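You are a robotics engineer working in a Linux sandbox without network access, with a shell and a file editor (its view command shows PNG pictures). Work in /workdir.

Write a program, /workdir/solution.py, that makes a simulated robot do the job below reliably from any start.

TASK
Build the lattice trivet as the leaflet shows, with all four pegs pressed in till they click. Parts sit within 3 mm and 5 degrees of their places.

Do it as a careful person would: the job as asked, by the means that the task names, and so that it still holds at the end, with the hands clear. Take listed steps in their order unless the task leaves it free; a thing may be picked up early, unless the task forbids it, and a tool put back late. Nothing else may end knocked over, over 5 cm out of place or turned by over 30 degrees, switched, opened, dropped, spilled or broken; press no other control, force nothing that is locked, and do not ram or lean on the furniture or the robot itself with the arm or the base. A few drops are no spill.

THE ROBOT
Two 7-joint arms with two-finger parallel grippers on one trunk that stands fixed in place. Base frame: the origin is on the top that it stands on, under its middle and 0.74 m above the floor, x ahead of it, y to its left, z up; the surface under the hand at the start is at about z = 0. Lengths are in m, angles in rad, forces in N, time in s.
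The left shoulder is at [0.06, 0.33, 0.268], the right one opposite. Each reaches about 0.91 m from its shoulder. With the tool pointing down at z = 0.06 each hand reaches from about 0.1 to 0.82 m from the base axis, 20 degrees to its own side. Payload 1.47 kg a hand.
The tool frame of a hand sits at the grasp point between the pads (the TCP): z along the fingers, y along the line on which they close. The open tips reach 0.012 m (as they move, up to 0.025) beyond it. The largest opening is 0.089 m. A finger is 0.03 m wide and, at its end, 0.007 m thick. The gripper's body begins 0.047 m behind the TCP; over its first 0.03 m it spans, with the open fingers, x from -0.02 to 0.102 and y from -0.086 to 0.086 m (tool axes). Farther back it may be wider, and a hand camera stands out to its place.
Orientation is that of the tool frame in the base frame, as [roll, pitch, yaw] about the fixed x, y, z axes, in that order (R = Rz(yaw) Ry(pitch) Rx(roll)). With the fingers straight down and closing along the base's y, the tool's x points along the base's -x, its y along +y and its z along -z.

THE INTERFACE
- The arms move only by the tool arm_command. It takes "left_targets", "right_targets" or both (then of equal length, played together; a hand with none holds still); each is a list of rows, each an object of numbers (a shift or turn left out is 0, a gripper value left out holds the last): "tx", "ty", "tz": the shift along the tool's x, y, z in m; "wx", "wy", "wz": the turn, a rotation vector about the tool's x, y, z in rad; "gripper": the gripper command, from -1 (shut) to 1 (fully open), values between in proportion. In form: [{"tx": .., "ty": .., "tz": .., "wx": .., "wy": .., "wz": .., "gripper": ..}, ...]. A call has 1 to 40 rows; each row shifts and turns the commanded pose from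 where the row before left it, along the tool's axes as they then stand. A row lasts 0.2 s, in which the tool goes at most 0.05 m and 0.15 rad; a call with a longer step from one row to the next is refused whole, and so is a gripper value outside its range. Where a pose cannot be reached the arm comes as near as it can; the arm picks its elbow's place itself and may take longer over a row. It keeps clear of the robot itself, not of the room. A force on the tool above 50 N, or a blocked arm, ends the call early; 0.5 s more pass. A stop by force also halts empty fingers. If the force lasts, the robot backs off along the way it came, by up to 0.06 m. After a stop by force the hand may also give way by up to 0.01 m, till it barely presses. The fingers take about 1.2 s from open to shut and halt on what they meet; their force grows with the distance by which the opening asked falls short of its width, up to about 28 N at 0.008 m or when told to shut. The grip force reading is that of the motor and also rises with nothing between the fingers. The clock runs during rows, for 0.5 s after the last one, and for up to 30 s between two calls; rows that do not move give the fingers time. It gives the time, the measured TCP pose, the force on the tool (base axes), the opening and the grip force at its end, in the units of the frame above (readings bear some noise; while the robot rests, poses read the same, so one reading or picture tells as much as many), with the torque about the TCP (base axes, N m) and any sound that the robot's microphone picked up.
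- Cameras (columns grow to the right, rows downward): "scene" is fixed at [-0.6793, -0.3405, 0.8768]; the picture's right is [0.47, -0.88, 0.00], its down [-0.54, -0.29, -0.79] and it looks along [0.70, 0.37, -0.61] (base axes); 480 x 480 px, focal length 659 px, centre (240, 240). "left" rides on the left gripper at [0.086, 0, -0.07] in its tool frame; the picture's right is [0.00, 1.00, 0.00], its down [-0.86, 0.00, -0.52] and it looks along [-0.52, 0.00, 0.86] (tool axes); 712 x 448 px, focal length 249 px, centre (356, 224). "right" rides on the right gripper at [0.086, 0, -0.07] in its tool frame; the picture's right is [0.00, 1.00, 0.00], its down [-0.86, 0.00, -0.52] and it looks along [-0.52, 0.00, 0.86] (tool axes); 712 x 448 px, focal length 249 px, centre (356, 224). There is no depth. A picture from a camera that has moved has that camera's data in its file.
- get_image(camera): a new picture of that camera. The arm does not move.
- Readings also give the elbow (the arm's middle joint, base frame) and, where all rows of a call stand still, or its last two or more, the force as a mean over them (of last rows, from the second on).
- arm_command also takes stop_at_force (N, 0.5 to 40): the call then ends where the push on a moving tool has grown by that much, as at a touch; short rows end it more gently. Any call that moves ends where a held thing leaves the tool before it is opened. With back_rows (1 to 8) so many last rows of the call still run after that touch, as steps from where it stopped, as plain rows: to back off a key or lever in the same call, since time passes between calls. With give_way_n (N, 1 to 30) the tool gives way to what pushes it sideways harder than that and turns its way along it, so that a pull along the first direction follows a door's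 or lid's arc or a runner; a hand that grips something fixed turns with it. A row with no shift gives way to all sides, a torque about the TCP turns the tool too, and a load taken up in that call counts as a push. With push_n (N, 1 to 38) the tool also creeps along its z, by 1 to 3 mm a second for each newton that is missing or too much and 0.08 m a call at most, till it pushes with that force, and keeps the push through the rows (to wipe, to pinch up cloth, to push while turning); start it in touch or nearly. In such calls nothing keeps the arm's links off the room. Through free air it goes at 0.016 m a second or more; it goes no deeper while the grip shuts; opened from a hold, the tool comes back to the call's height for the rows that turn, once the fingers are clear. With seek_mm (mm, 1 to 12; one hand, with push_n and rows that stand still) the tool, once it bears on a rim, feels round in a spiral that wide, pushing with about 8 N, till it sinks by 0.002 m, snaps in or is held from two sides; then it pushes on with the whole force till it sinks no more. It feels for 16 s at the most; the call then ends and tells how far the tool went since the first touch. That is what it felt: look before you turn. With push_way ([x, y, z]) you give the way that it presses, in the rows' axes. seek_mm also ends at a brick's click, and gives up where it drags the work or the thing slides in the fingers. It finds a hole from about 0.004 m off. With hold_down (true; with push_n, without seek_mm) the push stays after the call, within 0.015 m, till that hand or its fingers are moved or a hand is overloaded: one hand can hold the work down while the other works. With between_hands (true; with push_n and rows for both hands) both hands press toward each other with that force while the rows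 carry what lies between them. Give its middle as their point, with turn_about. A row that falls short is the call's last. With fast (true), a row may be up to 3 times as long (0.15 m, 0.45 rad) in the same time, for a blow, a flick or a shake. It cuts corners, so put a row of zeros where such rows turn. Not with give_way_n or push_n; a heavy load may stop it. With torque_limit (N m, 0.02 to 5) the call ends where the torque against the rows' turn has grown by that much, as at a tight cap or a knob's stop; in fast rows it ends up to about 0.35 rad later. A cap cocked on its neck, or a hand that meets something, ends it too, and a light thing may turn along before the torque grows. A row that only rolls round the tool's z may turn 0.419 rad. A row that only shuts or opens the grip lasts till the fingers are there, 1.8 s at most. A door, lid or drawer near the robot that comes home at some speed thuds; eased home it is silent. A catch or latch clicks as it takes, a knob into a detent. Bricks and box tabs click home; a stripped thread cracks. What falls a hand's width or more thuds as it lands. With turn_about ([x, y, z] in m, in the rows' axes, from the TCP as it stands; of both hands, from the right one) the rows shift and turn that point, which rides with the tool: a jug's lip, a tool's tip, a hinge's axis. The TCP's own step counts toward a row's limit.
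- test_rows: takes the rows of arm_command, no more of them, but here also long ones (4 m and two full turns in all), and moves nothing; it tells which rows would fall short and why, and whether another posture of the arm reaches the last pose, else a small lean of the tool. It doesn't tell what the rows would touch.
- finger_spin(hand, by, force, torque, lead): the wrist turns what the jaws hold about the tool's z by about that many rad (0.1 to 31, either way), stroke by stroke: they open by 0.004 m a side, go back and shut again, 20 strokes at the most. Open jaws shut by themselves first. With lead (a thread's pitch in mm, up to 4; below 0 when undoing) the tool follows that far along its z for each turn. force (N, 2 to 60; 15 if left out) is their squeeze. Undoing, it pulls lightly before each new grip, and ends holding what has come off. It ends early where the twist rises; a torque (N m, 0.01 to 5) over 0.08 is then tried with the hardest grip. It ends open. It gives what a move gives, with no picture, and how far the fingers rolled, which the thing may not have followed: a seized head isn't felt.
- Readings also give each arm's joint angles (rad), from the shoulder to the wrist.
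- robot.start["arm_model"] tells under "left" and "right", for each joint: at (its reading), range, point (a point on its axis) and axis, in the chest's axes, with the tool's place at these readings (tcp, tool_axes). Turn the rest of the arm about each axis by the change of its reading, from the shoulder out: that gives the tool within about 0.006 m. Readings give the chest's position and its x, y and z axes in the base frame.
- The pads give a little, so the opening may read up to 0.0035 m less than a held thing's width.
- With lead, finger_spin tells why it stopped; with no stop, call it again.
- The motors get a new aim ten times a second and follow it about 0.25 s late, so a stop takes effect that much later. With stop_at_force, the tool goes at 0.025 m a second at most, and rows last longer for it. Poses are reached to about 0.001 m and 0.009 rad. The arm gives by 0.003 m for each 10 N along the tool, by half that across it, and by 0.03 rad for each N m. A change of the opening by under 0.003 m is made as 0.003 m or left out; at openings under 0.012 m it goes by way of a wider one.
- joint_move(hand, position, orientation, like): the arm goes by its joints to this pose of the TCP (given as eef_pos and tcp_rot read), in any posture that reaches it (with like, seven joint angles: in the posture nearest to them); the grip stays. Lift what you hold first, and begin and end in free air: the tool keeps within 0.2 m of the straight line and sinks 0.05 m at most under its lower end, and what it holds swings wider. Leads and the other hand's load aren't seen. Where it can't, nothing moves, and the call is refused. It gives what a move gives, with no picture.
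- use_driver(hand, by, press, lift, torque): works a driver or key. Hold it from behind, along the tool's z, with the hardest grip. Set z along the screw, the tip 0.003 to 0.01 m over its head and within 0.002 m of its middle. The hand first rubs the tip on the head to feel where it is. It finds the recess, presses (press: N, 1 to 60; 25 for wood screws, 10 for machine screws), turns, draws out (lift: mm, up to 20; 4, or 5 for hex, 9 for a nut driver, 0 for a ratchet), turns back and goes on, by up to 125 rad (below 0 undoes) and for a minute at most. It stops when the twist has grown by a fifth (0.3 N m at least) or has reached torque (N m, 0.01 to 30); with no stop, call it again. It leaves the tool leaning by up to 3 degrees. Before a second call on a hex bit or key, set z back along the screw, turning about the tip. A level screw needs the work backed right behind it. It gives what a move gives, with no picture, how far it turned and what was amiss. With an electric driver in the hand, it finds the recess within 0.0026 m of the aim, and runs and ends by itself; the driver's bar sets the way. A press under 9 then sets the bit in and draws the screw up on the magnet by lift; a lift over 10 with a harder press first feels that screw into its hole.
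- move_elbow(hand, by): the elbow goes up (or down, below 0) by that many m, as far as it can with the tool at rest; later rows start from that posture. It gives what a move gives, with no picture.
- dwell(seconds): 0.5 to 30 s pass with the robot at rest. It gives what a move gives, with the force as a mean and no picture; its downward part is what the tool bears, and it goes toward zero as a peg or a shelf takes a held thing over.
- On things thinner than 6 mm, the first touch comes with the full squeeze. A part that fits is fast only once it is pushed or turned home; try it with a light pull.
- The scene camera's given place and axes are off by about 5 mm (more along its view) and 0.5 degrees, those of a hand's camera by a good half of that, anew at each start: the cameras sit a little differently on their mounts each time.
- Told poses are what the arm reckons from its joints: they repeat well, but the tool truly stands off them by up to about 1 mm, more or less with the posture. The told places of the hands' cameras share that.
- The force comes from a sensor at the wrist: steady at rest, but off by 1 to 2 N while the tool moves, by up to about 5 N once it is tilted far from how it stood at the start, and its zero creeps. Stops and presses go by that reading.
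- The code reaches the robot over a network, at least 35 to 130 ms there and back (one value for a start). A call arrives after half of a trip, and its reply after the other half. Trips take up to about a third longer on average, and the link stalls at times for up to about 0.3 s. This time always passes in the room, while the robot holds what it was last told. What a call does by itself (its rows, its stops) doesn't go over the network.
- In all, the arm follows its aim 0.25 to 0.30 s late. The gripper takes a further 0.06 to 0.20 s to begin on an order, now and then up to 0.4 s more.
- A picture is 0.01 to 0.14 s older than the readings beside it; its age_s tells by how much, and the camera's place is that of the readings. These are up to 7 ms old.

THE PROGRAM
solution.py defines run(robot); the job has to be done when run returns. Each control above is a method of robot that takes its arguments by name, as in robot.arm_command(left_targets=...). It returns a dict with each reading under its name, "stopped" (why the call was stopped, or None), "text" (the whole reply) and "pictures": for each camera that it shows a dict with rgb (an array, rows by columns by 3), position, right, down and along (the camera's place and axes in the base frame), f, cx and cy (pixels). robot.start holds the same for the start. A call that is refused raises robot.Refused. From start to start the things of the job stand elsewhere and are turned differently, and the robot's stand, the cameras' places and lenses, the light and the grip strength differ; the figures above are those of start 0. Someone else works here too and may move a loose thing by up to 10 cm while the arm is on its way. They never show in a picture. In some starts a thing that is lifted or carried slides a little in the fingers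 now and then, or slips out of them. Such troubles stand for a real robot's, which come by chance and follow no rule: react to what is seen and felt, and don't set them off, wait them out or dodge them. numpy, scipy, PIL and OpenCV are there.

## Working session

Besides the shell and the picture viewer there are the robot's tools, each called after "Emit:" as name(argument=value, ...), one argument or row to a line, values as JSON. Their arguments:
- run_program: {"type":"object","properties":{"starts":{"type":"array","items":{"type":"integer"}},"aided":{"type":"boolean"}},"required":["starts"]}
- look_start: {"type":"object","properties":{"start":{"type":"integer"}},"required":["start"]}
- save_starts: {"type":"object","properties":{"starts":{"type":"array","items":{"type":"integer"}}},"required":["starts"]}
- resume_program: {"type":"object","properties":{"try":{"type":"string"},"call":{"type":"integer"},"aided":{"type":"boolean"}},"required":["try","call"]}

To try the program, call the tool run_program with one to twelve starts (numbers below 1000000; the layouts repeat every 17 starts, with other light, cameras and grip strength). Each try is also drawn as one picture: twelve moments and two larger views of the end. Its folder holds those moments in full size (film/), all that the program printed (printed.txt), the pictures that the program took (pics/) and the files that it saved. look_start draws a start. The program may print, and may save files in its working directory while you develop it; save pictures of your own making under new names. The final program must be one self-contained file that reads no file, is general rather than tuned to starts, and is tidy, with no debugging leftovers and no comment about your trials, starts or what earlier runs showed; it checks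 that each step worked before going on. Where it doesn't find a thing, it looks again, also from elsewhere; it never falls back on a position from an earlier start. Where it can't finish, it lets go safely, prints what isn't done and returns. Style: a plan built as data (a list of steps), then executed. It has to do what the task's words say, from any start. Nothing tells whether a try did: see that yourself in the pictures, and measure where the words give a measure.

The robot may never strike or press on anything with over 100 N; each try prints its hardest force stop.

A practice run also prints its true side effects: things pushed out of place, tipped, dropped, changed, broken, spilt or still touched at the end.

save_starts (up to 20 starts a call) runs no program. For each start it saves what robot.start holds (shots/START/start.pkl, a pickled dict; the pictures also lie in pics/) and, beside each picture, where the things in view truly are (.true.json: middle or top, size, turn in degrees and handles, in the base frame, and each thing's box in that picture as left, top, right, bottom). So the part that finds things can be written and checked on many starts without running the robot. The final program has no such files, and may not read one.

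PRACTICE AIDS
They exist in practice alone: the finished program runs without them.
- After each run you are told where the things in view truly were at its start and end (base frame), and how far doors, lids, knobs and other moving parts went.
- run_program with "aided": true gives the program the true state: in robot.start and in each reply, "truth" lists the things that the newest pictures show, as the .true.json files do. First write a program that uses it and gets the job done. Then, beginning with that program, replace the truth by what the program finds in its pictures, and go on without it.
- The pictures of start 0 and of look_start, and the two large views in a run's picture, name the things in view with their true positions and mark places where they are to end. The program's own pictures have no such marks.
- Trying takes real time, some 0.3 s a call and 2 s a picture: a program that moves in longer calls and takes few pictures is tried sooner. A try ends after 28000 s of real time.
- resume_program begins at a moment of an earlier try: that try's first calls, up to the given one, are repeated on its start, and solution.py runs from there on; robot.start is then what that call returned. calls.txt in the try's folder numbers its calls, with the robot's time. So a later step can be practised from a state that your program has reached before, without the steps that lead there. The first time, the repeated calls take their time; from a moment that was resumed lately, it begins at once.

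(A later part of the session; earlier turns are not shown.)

```bash
cd /workdir; wc -l src/*; cat build.sh; cat src/a_geometry.py
```

```text
  225 src/a_geometry.py
  184 src/b_vision.py
  170 src/c_finding.py
  147 src/d_kinematics.py
  157 src/e_arm.py
  730 src/f_job.py
   68 src/z_dev.py
 1681 total
cd /workdir && cat src/[a-z]_*.py > solution.py && python -c "import ast;ast.parse(open('solution.py').read())"
"""Builds the lattice trivet: dark slats, pale slats, keeper bars, then four pegs pressed home."""
import itertools
from dataclasses import dataclass

import cv2
import numpy as np
from scipy.optimize import least_squares
from scipy.spatial.transform import Rotation

MM = 1e-3
DEG = np.pi / 180
HANDS = ("left", "right")
inv = np.linalg.inv


# ---------------------------------------------------------------- poses (4 x 4 matrices)

def pose_of(place=(0, 0, 0), axes=np.eye(3)):
    pose = np.eye(4)
    pose[:3, :3], pose[:3, 3] = axes, place
    return pose


def turn(axis, angle):
    """Rotation matrices about x (0), y (1) or z (2), for one angle or an array of them."""
    angle = np.asarray(angle, float)
    i, j = (axis + 1) % 3, (axis + 2) % 3
    axes = np.zeros(angle.shape + (3, 3))
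    axes[..., axis, axis] = 1
    axes[..., i, i] = axes[..., j, j] = np.cos(angle)
    axes[..., j, i], axes[..., i, j] = np.sin(angle), -np.sin(angle)
    return axes


def shift(x=0.0, y=0.0, z=0.0):
    return pose_of((x, y, z))


def spin(axis, angle):
    return pose_of(axes=turn(axis, angle))


def flat(x, y, z, yaw):
    return pose_of((x, y, z), turn(2, yaw))


def twist(step):
    return pose_of(step[:3], Rotation.from_rotvec(step[3:]).as_matrix())


def step_of(pose):
    return np.r_[pose[:3, 3], Rotation.from_matrix(pose[:3, :3]).as_rotvec()]


def apply(pose, points):
    return points @ pose[:3, :3].T + pose[:3, 3]


def wrap(angle):
    return (angle + np.pi) % (2 * np.pi) - np.pi


def yaw_of(pose):
    return np.arctan2(pose[1, 0], pose[0, 0])


def at_height(pose, z):
    return shift(z=z - pose[2, 3]) @ pose


def upright(pose):
    """The pose with its z axis set plumb."""
    return flat(*pose[:3, 3], yaw_of(pose)) @ (np.eye(4) if pose[2, 2] > 0 else spin(0, np.pi))


def apart(one, other):
    return np.linalg.norm(one[:2, 3] - other[:2, 3])


DOWN = pose_of(axes=np.diag([-1.0, 1.0, -1.0]))


def tool_pose(x, y, z, yaw, tilt=0.0):
    """Fingers down, the hand camera facing yaw; a tilt makes it look more steeply down."""
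    return flat(x, y, z, yaw) @ spin(1, tilt) @ DOWN


# ---------------------------------------------------------------- shapes

def box(x0, x1, y0, y1, z0, z1):
    """A box from its bounds in mm, as its lowest and highest corner in m."""
    return np.sort([[x0, y0, z0], [x1, y1, z1]], axis=0) * MM


def corners(bounds):
    return np.array(list(itertools.product(*bounds.T)))


def grid_in(bounds, spacing):
    ticks = [np.linspace(a, b, int(np.ceil((b - a) / spacing)) + 1) for a, b in bounds.T]
    return np.array(list(itertools.product(*ticks)))


def box_distance(boxes, points):
    """Distance of each point from the nearest box, below zero inside."""
    out = np.abs(points[:, None] - boxes.mean(1)) - (boxes[:, 1] - boxes[:, 0]) / 2
    return (np.linalg.norm(np.maximum(out, 0), axis=2) + np.minimum(out.max(2), 0)).min(1)


def behind(boxes, eye, points):
    """Which points the boxes hide from the eye."""
    ray = points - eye
    ray = np.where(np.abs(ray) < 1e-9, 1e-9, ray)[:, None]
    one, two = (boxes[:, 0] + 0.1 * MM - eye) / ray, (boxes[:, 1] - 0.1 * MM - eye) / ray
    enter, leave = np.minimum(one, two).max(2), np.maximum(one, two).min(2)
    return ((enter < leave) & (enter < 1) & (leave > 0)).any(1)


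class Shape:
    """A union of boxes, with samples of its outer edges and of the rims (x, y, z, radius) of its holes."""
    black = False

    def __init__(self, boxes, rims=(), spacing=2 * MM):
        self.boxes = np.array(boxes)
        self.bounds = np.array([self.boxes[:, 0].min(0), self.boxes[:, 1].max(0)])
        self.size = self.bounds[1] - self.bounds[0]
        points, tangents, unit = [], [], np.eye(3)
        for bounds, a, i, j in itertools.product(self.boxes, range(3), (0, 1), (0, 1)):
            u, v = (a + 1) % 3, (a + 2) % 3
            count = max(1, int((bounds[1, a] - bounds[0, a]) / spacing))
            line = np.interp(np.arange(count) + 0.5, (0, count), bounds[:, a])[:, None] * unit[a]
            line += bounds[i, u] * unit[u] + bounds[j, v] * unit[v]
            filled = sum(box_distance(self.boxes, line + (s * unit[u] + t * unit[v]) * 0.1 * MM) < 0
                         for s in (-1, 1) for t in (-1, 1))
            points.append(line[filled == 1])
            tangents.append(np.tile(unit[a], (len(points[-1]), 1)))
        ring = turn(2, np.arange(20) * np.pi / 10)
        for *middle, radius in rims:
            points.append((middle + radius * ring[:, :, 0]) * MM)
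            tangents.append(ring[:, :, 1])
        self.points, self.tangents = np.vstack(points), np.vstack(tangents)

    def edges(self, eye):
        seen = ~behind(self.boxes, eye, self.points)
        return self.points[seen], self.tangents[seen]

    def hulls(self):
        return [corners(bounds) for bounds in self.boxes]

    def balls(self, pose):
        """A row of balls (x, y, z, radius) that stands for the shape at a pose."""
        radius, along = self.size[1:].min() / 2, self.size.argmax()
        ends = np.tile(self.bounds.mean(0), (2, 1))
        ends[:, 2] = radius
        ends[:, along] = self.bounds[:, along] + (radius, -radius)
        return np.c_[apply(pose, np.linspace(*ends, 6)), [radius] * 6]


class Turned(Shape):
    """A black thing whose outline is a stack of cylinders (radius, bottom, top in mm) about the z axis."""
    black = True

    def __init__(self, drums, height):
        super().__init__([box(-0.7 * r, 0.7 * r, -0.7 * r, 0.7 * r, low, high) for r, low, high in drums])
        self.drums = np.array(drums) * MM
        widest = max(drums)[0]
        self.bounds = box(-widest, widest, -widest, widest, 0, height)
        self.size = self.bounds[1] - self.bounds[0]

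    def hulls(self):
        ring = turn(2, np.arange(24) * np.pi / 12)[:, :, 0]
        return [np.vstack([r * ring + (0, 0, z) for z in (low, high)]) for r, low, high in self.drums]

    def edges(self, eye):
        facing = np.arctan2(eye[1], eye[0])
        points, tangents = [], []
        for r, low, high in self.drums:
            ring = turn(2, facing + np.arange(32) * np.pi / 16)
            for z in (low, high):
                points.append(r * ring[:, :, 0] + (0, 0, z))
                tangents.append(ring[:, :, 1])
            for side in np.array([-1, 1]) * np.arccos(min(1.0, r / np.hypot(*eye[:2]))):
                heights = np.arange(low + 0.5 * MM, high, MM)[:, None]
                points.append(r * turn(2, facing + side)[:, 0] + heights * (0, 0, 1))
                tangents.append(np.tile([0.0, 0, 1], (len(heights), 1)))
        points, tangents = np.vstack(points), np.vstack(tangents)
        ray = (eye - points) / np.linalg.norm(eye - points, axis=1, keepdims=True)
        way = points[:, None] + np.geomspace(0.5 * MM, 30 * MM, 20)[:, None] * ray[:, None]
        seen = np.ones(len(points), bool)
        for r, low, high in self.drums - (0.03 * MM, 0, 0):
            seen &= ~((np.hypot(way[..., 0], way[..., 1]) < r) & (way[..., 2] > low) & (way[..., 2] < high)).any(1)
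        return points[seen], tangents[seen]


def teeth(half_length):
    """The spans (mm) that the four notches leave along a slat or a wall."""
    return np.r_[-half_length, (LANES[:, None] + (-4.9, 4.9)).ravel(), half_length].reshape(-1, 2)


def frame_boxes():
    for s in (-1, 1):
        yield from (box(77 * s, 95 * s, -95, 95, 0, 6), box(-95, 95, 77 * s, 95 * s, 0, 6),
                    box(87 * s, 95 * s, -77, 77, 0, 26), box(-95, 95, 87 * s, 95 * s, 0, 16))
        for a, b in teeth(77):
            yield from (box(77 * s, 95 * s, a, b, 0, 26), box(a, b, 77 * s, 95 * s, 0, 16))
        for t in (-1, 1):
            yield box(77 * s, 95 * s, 77 * t, 95 * t, 0, 16)


# The kit, in mm. Each shape's origin is the middle of its underside, its x runs along it.
# The frame's high walls stand at its x ends.
LANES = np.array([-48, -16, 16, 48])
HOLE = 86
LEAN = 63 * DEG
FLOOR, LOW_WALL, TOP = 6 * MM, 16 * MM, 26 * MM
SHAPES = {
    "frame": Shape(list(frame_boxes()), [(x, y, 16, 4) for x in (-HOLE, HOLE) for y in (-HOLE, HOLE)], 3 * MM),
    "dark": Shape([box(-86.6, 86.6, -4.5, 4.5, 0, 10)] + [box(a, b, -4.5, 4.5, 0, 20) for a, b in teeth(86.6)]),
    "pale": Shape([box(-76.6, 76.6, -4.5, 4.5, 10, 20)] + [box(a, b, -4.5, 4.5, 0, 10) for a, b in teeth(86.6)]),
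    "keeper": Shape([box(-95, 95, -8.6, 8.6, 0, 10)], [(x, 0, 10, 4) for x in (-HOLE, HOLE)]),
    "peg": Turned([(3.15, 2, 20), (7.6, 20, 28.5)], 30),
    "hole": Turned([(4, 0, 0)], 0),
    "block": Shape([box(-100, 100, -16, 16, 0, 18)]),
    "leaflet": Shape([box(-230, 230, 0, 300, -40, 0)], spacing=20 * MM),
}
```

```bash
cd /workdir; cat src/b_vision.py src/c_finding.py
```

```text
# ---------------------------------------------------------------- pictures

def tip_reach(gap):
    """How far the fingertips stand beyond the TCP at an opening."""
    return np.interp(gap, np.array([0, 13, 22, 31, 44, 89]) * MM, np.array([24.1, 25.2, 25.1, 24.8, 23.6, 12.2]) * MM)


def finger_boxes(gap):
    """Generous boxes round the fingers, in the tool's frame."""
    half, tip = gap / 2 / MM, tip_reach(gap) / MM
    return np.array([box(-wide, wide, s * (half + inner), s * (half + outer), top, low)
                     for s in (-1, 1) for wide, inner, outer, top, low in
                     ((16, -1, 10, -50, tip + 1.5), (17, 2, 22, -50, tip - 30), (18, 5, 45, -50, tip - 55))])


BASES = {"left": np.array([0.06, 0.33]), "right": np.array([0.06, -0.33])}
STAND = np.array([box(-50, 50, -25, 25, 0, 45), box(-25, 25, -50, 50, 0, 45), box(-40, 40, -40, 40, 0, 65),
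                  box(-30, 30, -30, 30, 0, 110), box(-90, 80, -24, 24, 88, 115), box(-90, 30, -36, 36, 88, 115),
                  box(-60, 20, -22, 22, 110, 300), box(-130, -10, -22, 22, 300, 700)])
COLUMNS = np.array([box(15, 105, y - 45, y + 45, 0, 270) for y in (-330, 330)])


@dataclass
class Thing:
    kind: str
    pose: np.ndarray

    @property
    def shape(self):
        return SHAPES[self.kind]


class View:
    """A hand camera's picture, prepared for measuring."""

    def __init__(self, picture, hand, tool, gap, mount):
        self.rgb = picture["rgb"]
        self.image = cv2.GaussianBlur(self.rgb.astype(np.float32), (0, 0), 0.6)
        self.log, self.shade = np.log(self.image + 4), -self.image.mean(2)
        self.hand, self.tool, self.gap, self.f = hand, tool, gap, picture["f"]
        self.centre = np.array([picture["cx"], picture["cy"]]) - 0.5
        self.size = np.array(self.rgb.shape[1::-1])
        warmth = cv2.GaussianBlur(self.log[..., 0] - self.log[..., 2], (0, 0), 0.7)
        self.remount(mount)
        calm = np.where(self.clear, cv2.blur(warmth, (7, 7)), 9).astype(np.float32)
        table = cv2.blur(cv2.morphologyEx(calm, cv2.MORPH_OPEN, np.ones((91, 91))).clip(max=1), (31, 31))
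        self.wood = np.clip((warmth - table - 0.12) / 0.16, 0, 1)

    def remount(self, mount):
        """Sets the camera's pose in the tool's frame, and masks the gripper."""
        self.camera = self.tool @ mount
        self.clear = ~self.paint([corners(b) for b in finger_boxes(self.gap)], self.tool)
        self.clear[-32:] = False

    def project(self, points, pose=np.eye(4)):
        seen = apply(inv(self.camera) @ pose, points)
        return seen[:, :2] / np.maximum(seen[:, 2:], 5 * MM) * self.f + self.centre

    def paint(self, hulls, pose):
        mask = np.zeros(self.size[::-1], np.uint8)
        for hull in hulls:
            outline = cv2.convexHull((self.project(hull, pose).clip(-3e4, 3e4) * 16).astype(np.int32))
            cv2.fillConvexPoly(mask, outline, 1, shift=4)
        return mask > 0

    def in_sight(self, pixels):
        u, v = np.rint(pixels).clip(0, self.size - 1).astype(int).T
        return ((pixels > 3) & (pixels < self.size - 4)).all(1) & self.clear[v, u]

    def hidden(self, points, things):
        """Which points (base frame) the robot's stand or the given things hide."""
        eye = self.camera[:3, 3]
        covered = behind(np.vstack([STAND, COLUMNS]), eye, points)
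        for thing in things:
            back = inv(thing.pose)
            near = behind(thing.shape.bounds[None], apply(back, eye), apply(back, points))
            covered[near] |= behind(thing.shape.boxes, apply(back, eye), apply(back, points[near]))
        return covered

    def edges(self, thing, others):
        """The thing's visible edge samples: their points, pixels and normals in the picture."""
        points, tangents = thing.shape.edges(apply(inv(thing.pose), self.camera[:3, 3]))
        pixels = self.project(points, thing.pose)
        seen = self.in_sight(pixels) & ~self.hidden(apply(thing.pose, points), others)
        points, pixels = points[seen], pixels[seen]
        along = self.project(points + tangents[seen] * 0.1 * MM, thing.pose) - pixels
        return points, pixels, along[:, ::-1] * (-1, 1) / (np.linalg.norm(along, axis=1, keepdims=True) + 1e-9)

    def outline(self, thing, others):
        """The edge samples on the thing's silhouette, with their normals pointing out."""
        points, pixels, normals = self.edges(thing, others)
        mask = self.paint(thing.shape.hulls(), thing.pose).astype(np.float32)
        side = sample(mask, pixels - 2 * normals) - sample(mask, pixels + 2 * normals)
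        rim = np.abs(side) > 0.7
        return points[rim], pixels[rim], normals[rim] * np.sign(side[rim])[:, None]

    def marks(self, thing, others, wide=False):
        """The edge samples by which to find a thing, the layer that shows them, and the least step that counts."""
        if thing.shape.black:
            return *self.outline(thing, others), self.shade, 5
        return (*self.outline(thing, others), self.wood, 0.12) if wide else (*self.edges(thing, others), self.image, 4)


def sample(image, pixels):
    if pixels.size == 0:
        return np.zeros(pixels.shape[:-1] + image.shape[2:])
    grid = pixels.reshape(len(pixels), -1, 2).astype(np.float32)
    values = cv2.remap(image, grid[..., 0], grid[..., 1], cv2.INTER_LINEAR, borderMode=cv2.BORDER_REPLICATE)
    return values.reshape(pixels.shape[:-1] + image.shape[2:])


def find_edges(image, pixels, normals, radius):
    """Offset and strength of the edge across each pixel: any edge in a colour image, a fall in a plain one."""
    steps = np.arange(-radius - 1, radius + 1.01, 0.5)
    line = pixels[:, None] + steps[:, None] * normals[:, None]
    aside = (normals[:, ::-1] * (-1, 1))[:, None]
    values = sum(sample(image, line + k * aside) for k in (-1, 0, 1)) / 3
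    fall = values[:, :-2] - values[:, 2:]
    strength = np.linalg.norm(fall, axis=2) if fall.ndim == 3 else fall
    steps = steps[1:-1]
    best = (strength * np.exp(-0.5 * (steps / radius) ** 2)).argmax(1).clip(1, len(steps) - 2)
    before, peak, after = (strength[np.arange(len(best)), best + k] for k in (-1, 0, 1))
    fine = np.clip(0.5 * (before - after) / np.minimum(before - 2 * peak + after, -1e-6), -1, 1)
    return steps[best] + 0.5 * fine, peak


# How far a pose may be off before a fit: x, y, z, roll, pitch, yaw in the thing's own axes.
ON_TABLE = np.array([20 * MM, 20 * MM, 1 * MM, 0.2 * DEG, 0.2 * DEG, 10 * DEG])
AFLOAT = np.array([20 * MM, 20 * MM, 5 * MM, 1 * DEG, 1 * DEG, 10 * DEG])
UPRIGHT = np.array([3 * MM, 3 * MM, 0.05 * MM, 0.05 * DEG, 0.05 * DEG, 0.05 * DEG])
COARSE, FINE = (12, 9, 6, 4), (3, 2, 1.5, 1.5)


def fit(thing, views, radii, slack, others=()):
    """Moves the thing till its edges lie on those in the views; wide searches use its outline against the table."""
    step = np.zeros(6)
    for radius in radii:
        now, matches = Thing(thing.kind, thing.pose @ twist(step)), []
        for view in views:
            points, pixels, normals, layer, least = view.marks(now, others, radius > FINE[0])
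            offsets, strength = find_edges(layer, pixels, normals, radius)
            good = strength > least
            matches.append((view, points[good], (pixels + offsets[:, None] * normals)[good], normals[good]))

        def misses(x):
            pose = thing.pose @ twist(x)
            return np.concatenate([((v.project(p, pose) - q) * n).sum(1) for v, p, q, n in matches])

        scale = radius / 4
        for _ in range(4):
            miss = misses(step)
            slope = np.column_stack([(misses(step + d) - miss) / 1e-6 for d in np.eye(6) * 1e-6])
            weight = 0.2 / (scale ** 2 + miss ** 2)
            step = step - np.linalg.solve(slope.T * weight @ slope + np.diag(slack ** -2.0),
                                          slope.T * weight @ miss + step / slack ** 2)
    return Thing(thing.kind, thing.pose @ twist(step))


def support(thing, view, others=()):
    """The share of the thing's visible edges that the picture bears out, and how many there are."""
    _, pixels, normals, layer, least = view.marks(thing, others)
    offsets, strength = find_edges(layer, pixels, normals, 2)
    return ((np.abs(offsets) < 0.7) & (strength > least)).sum() / max(len(pixels), 1), len(pixels)


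def scan(thing, view, poses, others=()):
    """The thing at that one of many nearby poses where its edges match the picture best."""
    points, _, normals, layer, least = view.marks(thing, others)
    scores = []
    for batch in np.array_split(poses, 1 + len(poses) // 2000):
        pixels = view.project((points @ batch[:, :3, :3].transpose(0, 2, 1) + batch[:, None, :3, 3]).reshape(-1, 3))
        seen = view.in_sight(pixels).reshape(len(batch), -1)
        pixels = pixels.reshape(len(batch), -1, 2)
        fall = sample(layer, pixels - normals) - sample(layer, pixels + normals)
        scores.append((np.tanh((np.linalg.norm(fall, axis=2) if fall.ndim == 3 else fall) / (5 * least)) * seen).sum(1))
    return Thing(thing.kind, poses[np.concatenate(scores).argmax()])


def nearby(pose, reach, spacing=MM):
    """Level shifts of a pose."""
    ticks = np.arange(-reach, reach + spacing / 2, spacing)
    return np.array([shift(x, y) for x in ticks for y in ticks]) @ pose


# ---------------------------------------------------------------- finding things

CELL = 3 * MM
TABLE_AREA = np.array([[-0.2, -0.5], [0.8, 0.8]])


def table_map(views, area, z, layer):
    """What most views agree on at height z over the area, for a layer of the pictures (0 to 1)."""
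    x, y = np.meshgrid(*(np.arange(a, b, CELL) for a, b in area.T))
    points = np.column_stack([x.ravel(), y.ravel(), np.full(x.size, z)])
    votes = np.full((len(views), len(points)), 2, np.float32)
    for vote, view in zip(votes, views):
        pixels = view.project(points)
        ray = points - view.camera[:3, 3]
        seen = view.in_sight(pixels) & (np.hypot(ray[:, 0], ray[:, 1]) < -1.8 * ray[:, 2])
        vote[:] = sample(layer(view), pixels.reshape(*x.shape, 2)).ravel()
        seen[seen & (vote < 0.5)] &= ~view.hidden(points[seen & (vote < 0.5)], ())
        vote[~seen] = 2
    votes.sort(axis=0)
    count = (votes < 2).sum(0)
    return np.where(count > 0, votes[count // 4, np.arange(len(points))], 0.2).astype(np.float32).reshape(x.shape)


def footprint_peaks(evidence, area, footprint, least):
    """The places and turns at which a footprint (boxes) stands out in a table map, best first."""
    reach = int(np.linalg.norm(np.abs(footprint).max((0, 1))[:2]) / CELL) + 6
    x, y = np.meshgrid(*[np.arange(-reach, reach + 1) * CELL] * 2)
    distance = box_distance(footprint + [[0, 0, -1], [0, 0, 1]], np.c_[x.ravel(), y.ravel(), 0 * x.ravel()])
    inner, outer = distance < 0, (distance > 4 * MM) & (distance < 12 * MM)
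    kernel = (inner / inner.sum() - outer / outer.sum()).reshape(x.shape).astype(np.float32)
    yaws = np.arange(0, 180, 3)
    scores = np.array([cv2.filter2D(evidence, -1, cv2.warpAffine(
        kernel, cv2.getRotationMatrix2D((reach, reach), -float(yaw), 1), x.shape), borderType=cv2.BORDER_CONSTANT)
        for yaw in yaws])
    best = scores.max(0)
    rows, columns = np.nonzero((best >= cv2.dilate(best, np.ones((11, 11)))) & (best > least))
    return [(best[r, c], flat(*(area[0] + np.array([c, r]) * CELL), 0, yaws[scores[:, r, c].argmax()] * DEG))
            for r, c in sorted(zip(rows, columns), key=lambda at: -best[at])]


def is_dark_wood(thing, view):
    """The dark wood is redder than the rest of the kit, in any light."""
    pixels = view.project(grid_in(thing.shape.bounds * (0.8, 0, 0) + (0, 0, 9 * MM), 3 * MM), thing.pose)
    pixels = pixels[view.in_sight(pixels) & (sample(view.wood, pixels) > 0.9)]
    if len(pixels) < 5:
        return None
    plain = view.log[view.clear & (view.wood == 0)][::20]
    red, green, blue = (sample(view.log, pixels) - np.median(plain - plain[:, 1:2], axis=0)).T
    return np.median(red - green) > 0.46 * np.median(red - blue)


def best_views(thing, views):
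    """The views that show most of the thing, from near and from above."""
    def worth(view):
        ray = apply(inv(thing.pose), view.camera[:3, 3])
        points = thing.shape.points[::7]
        seen = view.in_sight(view.project(points, thing.pose)) & ~view.hidden(apply(thing.pose, points), ())
        return seen.mean() ** 4 * abs(view.camera[2, 3]) / np.linalg.norm(ray) ** 2
    return sorted(views, key=worth, reverse=True)


def locate(guess, view, others=()):
    """Fits a roughly known wooden thing in a view; gives the fit's support and the thing."""
    best = (0.0, guess)
    slides = (0,) if guess.kind == "frame" else (0, -16 * MM, 16 * MM)
    for slide, radii in [(0, FINE)] + [(slide, COARSE[1:] + FINE) for slide in slides]:
        thing = fit(Thing(guess.kind, guess.pose @ shift(slide)), [view], radii, ON_TABLE, others)
        share, count = support(thing, view, others)
        best = max(best, (share * (count > 60), thing), key=lambda found: found[0])
    return best


def locate_black(guess, view, reach, others):
    thing = fit(scan(guess, view, nearby(guess.pose, reach), others), [view], FINE, UPRIGHT, others)
    share, count = support(thing, view, others)
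    return share * (count > 20), thing


def locate_peg(pose, view, reach):
    """Fits a peg that stands in the block."""
    return locate_black(Thing("peg", pose), view, reach, [Thing("block", at_height(pose, 0))])


def locate_hole(pose, view, others):
    return locate_black(Thing("hole", pose), view, 9 * MM, others)


def overlaps(one, other):
    """Whether two things would share a good part of their room."""
    points = apply(inv(other.pose) @ one.pose, grid_in(one.shape.bounds, 10 * MM))
    return (box_distance(other.shape.bounds[None], points) < 3 * MM).mean() > 0.12


def find_wood(views, wanted, known=(), area=TABLE_AREA):
    """Finds wooden things on the table, up to the wanted number of each kind, beside the known ones."""
    evidence = table_map(views, area, 9 * MM, lambda view: view.wood)
    guesses = []
    for kind in wanted:
        for score, pose in footprint_peaks(evidence, area, SHAPES[kind].boxes, 0.4)[:24]:
            for yaw in (0, np.pi / 2) if kind == "frame" else (0,):
                guess = Thing(kind, pose @ spin(2, yaw))
                if any(overlaps(guess, thing) for thing in known):
                    continue
                checks = [locate(guess, view, known) for view in best_views(guess, views)[:2]
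                          if kind == "frame" or is_dark_wood(guess, view) == (kind == "dark")]
                if checks:
                    share, thing = max(checks, key=lambda check: check[0])
                    guesses.append((share + 0.3 * score, thing))
    found = []
    for merit, thing in sorted(guesses, key=lambda guess: -guess[0]):
        if merit > 0.92 and sum(other.kind == thing.kind for other in found) < wanted[thing.kind] \
                and not any(overlaps(thing, other) for other in [*known, *found]):
            found.append(thing)
    return found


def true_mount(mount, frame, views):
    """A hand camera's pose in the tool's frame, refined from the frame as it is seen from several sides."""
    seen = [inv(view.camera) @ fit(frame, [view], COARSE + FINE, AFLOAT * (1, 1, 2, 1, 1, 1)).pose for view in views]

    def misses(x):
        place = frame.pose @ flat(*x[6:])
        each = [step_of(inv(place) @ view.tool @ mount @ twist(x[:6]) @ pose) / np.repeat([0.7 * MM, 0.15 * DEG], 3)
                for view, pose in zip(views, seen)]
        return np.concatenate(each + [x[:6] / np.repeat([4 * MM, 0.5 * DEG], 3), [place[2, 3] / MM]])

    return mount @ twist(least_squares(misses, np.zeros(10), x_scale=MM, loss="soft_l1", f_scale=2).x[:6])


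def raised_points(views):
    """Points that stand clear above the table, from features that two views share."""
    sift, matcher = cv2.SIFT_create(contrastThreshold=0.02), cv2.BFMatcher()
    features = []
    for view in views:
        keys, marks = sift.detectAndCompute(cv2.cvtColor(view.rgb, cv2.COLOR_RGB2GRAY), view.clear.astype(np.uint8))
        if len(keys) > 10:
            lens = np.array([[view.f, 0, view.centre[0]], [0, view.f, view.centre[1]], [0, 0, 1]])
            features.append((view, lens @ inv(view.camera)[:3], np.array([key.pt for key in keys]), marks))
    found = [np.zeros((0, 3))]
    for (one, lens1, at1, marks1), (two, lens2, at2, marks2) in itertools.combinations(features, 2):
        pairs = np.array([(a.queryIdx, a.trainIdx) for a, b in matcher.knnMatch(marks1, marks2, 2)
                          if a.distance < 0.8 * b.distance])
        if len(pairs) and np.linalg.norm((one.camera - two.camera)[:3, 3]) > 0.07:
            at1, at2 = at1[pairs[:, 0]], at2[pairs[:, 1]]
            points = cv2.triangulatePoints(lens1, lens2, at1.T, at2.T)
            points = (points[:3] / points[3]).T
            miss = np.abs(one.project(points) - at1).max(1) + np.abs(two.project(points) - at2).max(1)
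            inside = ((points[:, :2] > TABLE_AREA[0]) & (points[:, :2] < TABLE_AREA[1])).all(1)
            found.append(points[(miss < 3) & inside & (points[:, 2] > 0.04) & (points[:, 2] < 0.3)])
    return np.vstack(found)


def find_leaflet(views):
    """The leaning board that carries the leaflet, or None."""
    points = raised_points(views)
    best = (14, None, None)
    for yaw in np.arange(0, 360, 2) * DEG:
        axes = turn(2, yaw) @ turn(0, LEAN)
        depth = points @ axes[:, 2]
        near = np.abs(depth[:, None] - depth) < 6 * MM
        if len(points) and near.sum(1).max() > best[0]:
            best = (near.sum(1).max(), axes, points[near[near.sum(1).argmax()]])
    _, axes, points = best
    if axes is None:
        return None
    along, _, out = (points @ axes).T
    middle = axes[:, 0] * np.percentile(along, (2, 98)).mean() + axes[:, 2] * np.median(out)
    return Thing("leaflet", pose_of(middle - axes[:, 1] * middle[2] / axes[2, 1], axes))
```

```bash
cd /workdir; cat src/d_kinematics.py src/e_arm.py; cat src/z_dev.py
```

```text
# ---------------------------------------------------------------- the arms' reach and room

SHOULDER_Z = 0.268
UPPER_ARM, FOREARM, WRIST = np.array([[0.0525, 0, 0.293], [-0.0776, 0, 0.3426], [-0.076, 0, 0.2468]])
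LOWEST = np.array([-3.054, -2.024, -3.054, -0.052, -3.054, -1.658, -3.054])
HIGHEST = np.array([3.054, 2.059, 3.054, 3.159, 3.054, 3.106, 3.054])
MIRROR = {"left": np.array([-1, 1, -1, 1, -1, 1, -1]), "right": np.ones(7)}
FIXED = np.vstack([STAND, COLUMNS, [box(5, 115, y - 55, y + 55, 0, 15) for y in (-330, 330)]])
# Balls (x, y, z, radius) that fill the gripper, in the tool's frame.
GRIPPER = np.array([(0, 0, 3, 22), (55, 0, -82, 22), (84, 0, -82, 22), (-30, 0, -97, 20),
                    *[(0, y, z, 29) for y in (-28, 28) for z in (-50, -80, -110)],
                    *[(0, 0, z, 40) for z in (-150, -195, -240)]]) * MM
LIMB_RADIUS = 0.047
COMPASS = turn(2, np.arange(24) * np.pi / 12)[:, :2, 0]
UNSAFE = 6.0


def chain(hand, joints):
    """For a batch of postures: the tool's poses, and points on the arm's middle line from the elbow on."""
    a = (joints * MIRROR[hand]).T
    axes = turn(2, a[0]) @ turn(1, a[1]) @ turn(2, a[2])
    elbow = np.r_[BASES[hand], SHOULDER_Z] + axes @ UPPER_ARM
    axes = axes @ turn(1, a[3])
    bend, wrist = elbow + axes[:, :, 0] * FOREARM[0], elbow + axes @ FOREARM
    axes = axes @ turn(2, a[4]) @ turn(1, a[5])
    tools = np.tile(np.eye(4), (len(joints), 1, 1))
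    tools[:, :3, :3], tools[:, :3, 3] = axes @ turn(2, a[6] - np.pi), wrist + axes @ WRIST
    return tools, np.stack([elbow, *np.linspace(bend, wrist, 6)], axis=1)


def postures(hand, tool):
    """Joint angles that put the tool at a pose, sampled along the arm's self-motion."""
    a7 = np.linspace(-3.05, 3.05, 163)
    wrist_axes = tool[:3, :3] @ turn(2, np.pi - a7)
    back = np.einsum("nji,nj->ni", wrist_axes, np.r_[BASES[hand], SHOULDER_Z] - tool[:3, 3] + wrist_axes @ WRIST)
    upper, fore = np.linalg.norm(UPPER_ARM), np.linalg.norm(FOREARM)
    found = []
    with np.errstate(invalid="ignore"):
        a4 = np.arccos(((back ** 2).sum(1) - upper ** 2 - fore ** 2) / (2 * upper * fore))
        a4 += np.arcsin(UPPER_ARM[0] / upper) - np.arcsin(FOREARM[0] / fore)
        back4 = -(turn(1, -a4) @ UPPER_ARM + FOREARM)
        for side in (1, -1):
            a6 = side * np.arccos(back4[:, 2] / np.hypot(back[:, 0], back[:, 2])) - np.arctan2(back[:, 0], back[:, 2])
            back5 = np.einsum("nij,nj->ni", turn(1, a6), back)
            a5 = np.arctan2(back4[:, 1], back4[:, 0]) - np.arctan2(back5[:, 1], back5[:, 0])
            axes = wrist_axes @ turn(1, -a6) @ turn(2, -a5) @ turn(1, -a4)
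            for s in (1, -1):
                found.append(np.c_[np.arctan2(s * axes[:, 1, 2], s * axes[:, 0, 2]), s * np.arccos(axes[:, 2, 2]),
                                   np.arctan2(s * axes[:, 2, 1], -s * axes[:, 2, 0]), a4, wrap(a5), wrap(a6), a7])
    joints = np.vstack(found) * MIRROR[hand]
    return joints[((joints > LOWEST) & (joints < HIGHEST)).all(1)]


def nearest_posture(hand, tool, like):
    joints = postures(hand, tool)
    change = ((joints - like) ** 2).sum(1)
    return joints[change.argmin()] if len(joints) and change.min() < 4 else None


def strain(joints):
    """How far postures are from the plain one, with the elbow up and no joint near its end."""
    margin = np.minimum(joints - LOWEST, HIGHEST - joints)
    cocked = np.maximum(0, np.abs(joints[..., 5] - 1.1) - 0.9)
    return joints[..., 2] ** 2 + joints[..., 4] ** 2 + 10 * cocked ** 2 + 80 * (np.maximum(0, 0.2 - margin) ** 2).sum(-1)


def crowding(room):
    return 40 * np.maximum(0, 0.04 - room) + 300 * np.maximum(0, 0.012 - room)


def balls(hand, joints, riding):
    """The centres and radii of balls that fill the arm and what rides on its tool, for a batch of postures."""
    tools, limb = chain(hand, joints)
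    carried = riding[:, :3] @ tools[:, :3, :3].transpose(0, 2, 1) + tools[:, None, :3, 3]
    return np.concatenate([limb, carried], axis=1), np.r_[[LIMB_RADIUS] * limb.shape[1], riding[:, 3]]


class Room:
    """What an arm has to keep clear of. Walls may stand anywhere outside the spots known to be free."""

    def __init__(self):
        self.leaflet = None
        self.bounds = np.max([COMPASS @ base + 0.22 for base in BASES.values()], axis=0)

    def open_up(self, pose, radius=0.15):
        self.bounds = np.maximum(self.bounds, COMPASS @ pose[:2, 3] + radius)

    def from_leaflet(self, points):
        if self.leaflet is None:
            return np.ones(len(points))
        return box_distance(self.leaflet.shape.boxes, apply(inv(self.leaflet.pose), points))

    def on_table(self, points):
        """Whether the points lie well inside the known table, clear of the robot and the leaflet."""
        inside = (self.bounds - points[:, :2] @ COMPASS.T).min() - 0.06
        return min(inside, self.from_leaflet(points).min(), box_distance(FIXED, points).min()) > 0.04

    def clearance(self, hand, joints, riding=GRIPPER, other=None, floor=-1.0):
        """The least room round the arm in each posture; the other arm is given by its balls."""
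        centres, radii = balls(hand, joints, riding)
        points = centres.reshape(-1, 3)
        room = [box_distance(FIXED, points), (self.bounds - points[:, :2] @ COMPASS.T).min(1) + 0.04]
        room += [np.linalg.norm(points - np.r_[BASES[side], SHOULDER_Z], axis=1) - (0.06 if side == hand else 0.09)
                 for side in HANDS]
        room.append(self.from_leaflet(points) - 5 * MM)
        if other:
            room.append((np.linalg.norm(points[:, None] - other[0], axis=2) - other[1]).min(1) - 0.02)
        room = np.min(room, axis=0).reshape(centres.shape[:2]) - radii
        return np.minimum(room, 4 * (centres[..., 2] - radii - floor)).min(1)

    def stance(self, hand, tool, hover=0.0, other=None):
        """The cost of working at a pose, and the best posture that far above it."""
        joints = postures(hand, tool)
        joints = joints[strain(joints).argsort()[:90]]
        if len(joints) == 0:
            return np.inf, None
        costs = 0.5 * strain(joints) + crowding(self.clearance(hand, joints, other=other))
        above = nearest_posture(hand, shift(z=hover) @ tool, joints[costs.argmin()])
        if above is None:
            return np.inf, None
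        return max(costs.min(), crowding(self.clearance(hand, above[None], other=other))[0]), above

    def route(self, hand, start, goal, riding, other, floor):
        """Postures that lead from one posture to another clear of everything, or None."""
        least = min(0.012, self.clearance(hand, np.array([start, goal]), riding, other, floor).min() - 4 * MM)

        def leg(one, two):
            length = np.abs(two - one).max()
            room = self.clearance(hand, np.linspace(one, two, 3 + int(length / 0.05)), riding, other, floor)
            return 0.3 + length * (0.3 + crowding(room).mean()) + 100 * (room.min() < least)

        def exits(end):
            tool = chain(hand, end[None])[0][0]
            steps = [(0, 0, z) for z in (0.05, 0.12, 0.25)] + [(*(0.1 * d), z) for d in COMPASS[::3] for z in (0.03, 0.2)]
            vias = [nearest_posture(hand, shift(*step) @ tool, end) for step in steps]
            return [(0.0, end)] + [(leg(end, via), via) for via in vias if via is not None]

        best = (100, None)
        for (out, one), (back, two) in sorted(itertools.product(exits(start), exits(goal)), key=lambda p: p[0][0] + p[1][0]):
            if out + back + 0.3 + 0.3 * np.abs(two - one).max() < best[0]:
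                best = min(best, (out + back + leg(one, two), [start, one, two, goal]), key=lambda way: way[0])
        if best[1] is None:
            return None
        return [joints for one, two in zip(best[1], best[1][1:]) if one is not two
                for joints in np.linspace(one, two, 2 + int(np.abs(two - one)[:6].max() / 1.2))[1:]]


# ---------------------------------------------------------------- driving an arm

HIGH = 0.36
PLAY = np.repeat([0.9 * MM, 0.4 * DEG], 3)


class Trouble(Exception):
    """A step did not go as planned."""


def between(poses, step, swing):
    """Poses along the straight legs from each pose to the next, without the first."""
    out = []
    for one, two in zip(poses, poses[1:]):
        leg = step_of(inv(one) @ two)
        count = max(1, int(np.ceil(max(np.linalg.norm(leg[:3]) / step, np.linalg.norm(leg[3:]) / swing) - 1e-3)))
        out += [one @ twist(leg * (i + 1) / count) for i in range(count)]
    return out


class Arm:
    """One arm. Rows are steps from the commanded pose, so that pose (the aim) is kept track of."""

    def __init__(self, robot, hand):
        self.robot, self.hand = robot, hand
        self.read(robot.start)
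        self.aim, self.held, self.still = self.pose, None, True
        picture = (robot.start.get("pictures") or {}).get(hand) or robot.get_image(camera=hand)["pictures"][hand]
        axes = Rotation.from_matrix(np.column_stack([picture[axis] for axis in ("right", "down", "along")]))
        self.mount = inv(self.pose) @ pose_of(picture["position"], axes.as_matrix())

    def read(self, reply):
        turned = Rotation.from_euler("xyz", reply[self.hand + "_tcp_rot"]).as_matrix()
        self.pose = pose_of(reply[self.hand + "_eef_pos"], turned)
        self.joints = np.array(reply[self.hand + "_joint angles"])
        self.gap = reply[self.hand + "_finger_gap"]
        self.force = np.array(reply[self.hand + "_wrist_force"])
        self.stopped, self.text, self.still = reply.get("stopped"), reply.get("text", ""), False

    @property
    def tips(self):
        """The height of the fingertips."""
        return apply(self.pose, np.array([0, 0, tip_reach(self.gap)]))[2]

    @property
    def holding(self):
        return bool(self.held) and self.gap > self.held.shape.size[1] - 4 * MM

    @property
    def riding(self):
        return np.vstack([GRIPPER, self.held.shape.balls(self.held.pose)]) if self.held else GRIPPER

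    def load(self):
        """The held part in the base frame."""
        return Thing(self.held.kind, self.pose @ self.held.pose)

    def rows(self, path):
        steps = [step_of(inv(one) @ two) for one, two in zip([self.aim] + path, path)]
        return [dict(zip(("tx", "ty", "tz", "wx", "wy", "wz"), map(float, step))) for step in steps]

    def send(self, rows, **options):
        self.read(self.robot.arm_command(**{self.hand + "_targets": rows}, **options))

    def settle(self):
        if not self.still:
            self.read(self.robot.dwell(seconds=0.5))
            self.still = True

    def legs(self, poses):
        """The aim and the poses, without repeats."""
        poses = [self.aim, *poses]
        return poses[:1] + [two for one, two in zip(poses, poses[1:]) if not np.allclose(one, two, atol=2e-5)]

    def can(self, *poses):
        """Whether the arm can follow these poses by rows from its present posture."""
        rows = self.rows(between(self.legs(poses), 0.02, 0.14))
        return not rows or "every row is in reach" in self.test(rows)

    def reaches(self, pose):
        """Whether the arm can get to a pose in any posture."""
        answer = self.test(self.rows([pose]))
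        return "every row is in reach" in answer or "another posture of the arm reaches" in answer

    def test(self, rows):
        return self.robot.test_rows(**{self.hand + "_targets": rows})["text"]

    def play(self, poses, step, swing, **options):
        """Runs through the poses; False where it stopped at a touch that was asked for."""
        path = between(self.legs(poses), step, swing)
        for first in range(0, len(path), 40):
            part = path[first:first + 40]
            self.send(self.rows(part), **options)
            if self.stopped and "row's line" not in self.stopped:
                self.aim = self.pose
                raise Trouble(f"the {self.hand} arm {self.stopped}")
            if self.stopped:
                fine = between([self.aim] + part, 0.2 * MM if step < 0.01 else 2 * MM, 0.002)
                self.aim = min(fine, key=lambda pose: np.linalg.norm(step_of(inv(pose) @ self.pose) / PLAY))
                return False
            self.aim = part[-1]
        return True

    def move(self, *poses, step=0.04):
        """Goes through the poses in free air and ends on the last one."""
        for _ in range(3):
            self.play(poses, step, 0.14)
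            if (np.abs(step_of(inv(self.aim) @ self.pose)) > PLAY).any():
                self.settle()
            off = step_of(inv(self.aim) @ self.pose)
            excess = off - off.clip(-PLAY, PLAY)
            if not excess.any():
                return
            self.aim = self.aim @ twist(off if (np.abs(off) > 3 * PLAY).any() else excess)
            poses = poses[-1:]
        if (np.abs(off) > 3 * PLAY).any():
            raise Trouble(f"the {self.hand} arm fell short")

    def feel(self, *poses, force=3.0, step=2 * MM, swing=0.4 * DEG):
        """Goes slowly through the poses; True where it touched something on the way."""
        return not self.play(poses, step, swing, stop_at_force=force)

    def push(self, force):
        """Presses straight down for a second, giving way to the sides."""
        self.send([{"tz": 0.0}] * 5, push_n=force, give_way_n=1, push_way=(-self.pose[2, :3]).tolist())
        self.aim = self.pose

    def rise(self, height):
        self.move(shift(z=height) @ self.aim)

    def grip(self, gap):
        self.send([{"gripper": float(np.clip(gap / 0.0444 - 1, -1, 1))}])

    def jump(self, pose, like):
        """Goes by the joints to a pose in free air; False where the robot refuses."""
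        turned = Rotation.from_matrix(pose[:3, :3]).as_euler("xyz")
        try:
            self.read(self.robot.joint_move(hand=self.hand, position=pose[:3, 3].tolist(),
                                            orientation=turned.tolist(), like=like.tolist()))
        except self.robot.Refused as refusal:
            note("refused", str(refusal)[:200])
            return False
        self.aim = self.pose if self.stopped else pose
        note("jump", self.hand, pose[:3, 3], like, np.abs(self.joints - like).max())
        if self.stopped:
            raise Trouble(f"the {self.hand} arm {self.stopped}")
        return True

    def balls(self):
        centres, radii = balls(self.hand, self.joints[None], self.riding)
        return centres[0], radii

    def look(self):
        self.settle()
        picture = self.robot.get_image(camera=self.hand)["pictures"][self.hand]
        return View(picture, self.hand, self.pose, self.gap, self.mount)


# ---- development only
import pickle, time, traceback
np.set_printoptions(precision=2, suppress=True, linewidth=200, legacy='1.25')
_LOG, _VIEWS, _FITS = [], [], {}
def note(*a):
    _LOG.append(f"[{len(_VIEWS)}|{_CALLS[0]}] " + " ".join(f"{x:.4g}" if isinstance(x, float) else str(tuple(round(v, 2) for v in x)) if isinstance(x, tuple) else str(x) for x in a))
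_CALLS = [0]
class _Spy:
    def __init__(s, r): s._r = r; s.truth = None
    def __getattr__(s, k):
        f = getattr(s._r, k)
        if k in ('start', 'Refused'): return f
        def g(**kw):
            _CALLS[0] += 1
            r = f(**kw)
            if k == 'get_image': s.pic = r['pictures'][kw['camera']]; s.truth = r.get('truth')
            elif k != 'test_rows':
                x = {a: b for a, b in r.items() if not a.startswith(('left', 'right', 'chest', 'stop')) and a not in ('time', 'stopped', 'text', 'pictures', 'truth')}
                if x or (r.get('stopped') and 'stop_at_force' not in kw): note('   !', k, (r.get('stopped') or '')[:110], x or '')
            elif 'every row is in reach' not in r['text'] and 'another posture' not in r['text']: note('   test', r['text'][-170:])
            return r
        return g
_NAMES = dict(dark='dark slat', pale='pale slat', keeper='keeper bar', peg='black peg', frame='trivet frame')
def spy(part, view):
    truth = _VIEWS[view.n]['truth']
    if not truth: return ''
    c = apply(part.pose, part.shape.bounds.mean(0))
    ts = [t for t in truth if t.get('name') == _NAMES[part.kind]]
    if not ts: return 'T?'
    t = min(ts, key=lambda t: np.linalg.norm(np.array(t['centre']) - c))
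    return f"T{np.round(part.pose[:3, :3].T @ (np.array(t['centre']) - c) * 1e3, 0)} tilt {t.get('tilt')}"
_look, _fit, _run = Arm.look, fit, run
def _l(s):
    v = _look(s); v.n = len(_VIEWS)
    _VIEWS.append(dict(pic=s.robot.pic, truth=s.robot.truth, tool=s.pose, gap=s.gap, hand=s.hand, mount=s.mount)); return v
Arm.look = _l
def fit(thing, views, *a, **k):
    t = _fit(thing, views, *a, **k)
    for v in views: _FITS.setdefault(v.n, {})[t.kind] = (thing.pose, t.pose)
    return t
RESUME = None
_STATES = {}
def _dump(job):
    T = lambda t: t and (t.kind, t.pose)
    return dict(arms={h: (a.aim, a.mount, T(a.held)) for h, a in job.arms.items()}, bounds=job.room.bounds, leaflet=T(job.room.leaflet), frame=T(job.frame),
                working=job.working and job.working.hand, loose=[T(t) for t in job.loose], filled={p.name: q for p, q in job.filled.items()}, done=set(job.done), call=_CALLS[0])
def dev_start(job):
    if RESUME:
        d = pickle.load(open(RESUME[0], 'rb'))[RESUME[1]]; T = lambda t: t and Thing(*t); _CALLS[0] = d['call']
        for h, a in job.arms.items(): a.aim, a.mount, a.held = d['arms'][h][0], d['arms'][h][1], T(d['arms'][h][2])
        job.room.bounds, job.room.leaflet, job.frame, job.working = d['bounds'], T(d['leaflet']), T(d['frame']), job.arms[d['working']]
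        job.loose, job.filled, job.done = [T(t) for t in d['loose']], {p: d['filled'][p.name] for p in PLACES if p.name in d['filled']}, d['done']
        if RESUME[1].startswith('recover'): job.recover()
def dev_step(job, name):
    note("STEP", name); _STATES.setdefault(name, _dump(job))
_recover = Job.recover
def _rec(job):
    name = f"recover{sum(k.startswith('recover') for k in _STATES)}"; note("STEP", name); _STATES[name] = _dump(job); _recover(job)
Job.recover = _rec
def run(robot):
    t0 = time.time()
    try: _run(_Spy(robot))
    except Exception: note(traceback.format_exc()); print(traceback.format_exc()[-300:])
    open('log.txt', 'w').write("\n".join(_LOG) + "\n"); pickle.dump((_VIEWS, _FITS), open('views.pkl', 'wb'))
    pickle.dump(_STATES, open('states.pkl', 'wb'))
    print('real', round(time.time() - t0), 'views', len(_VIEWS))
```

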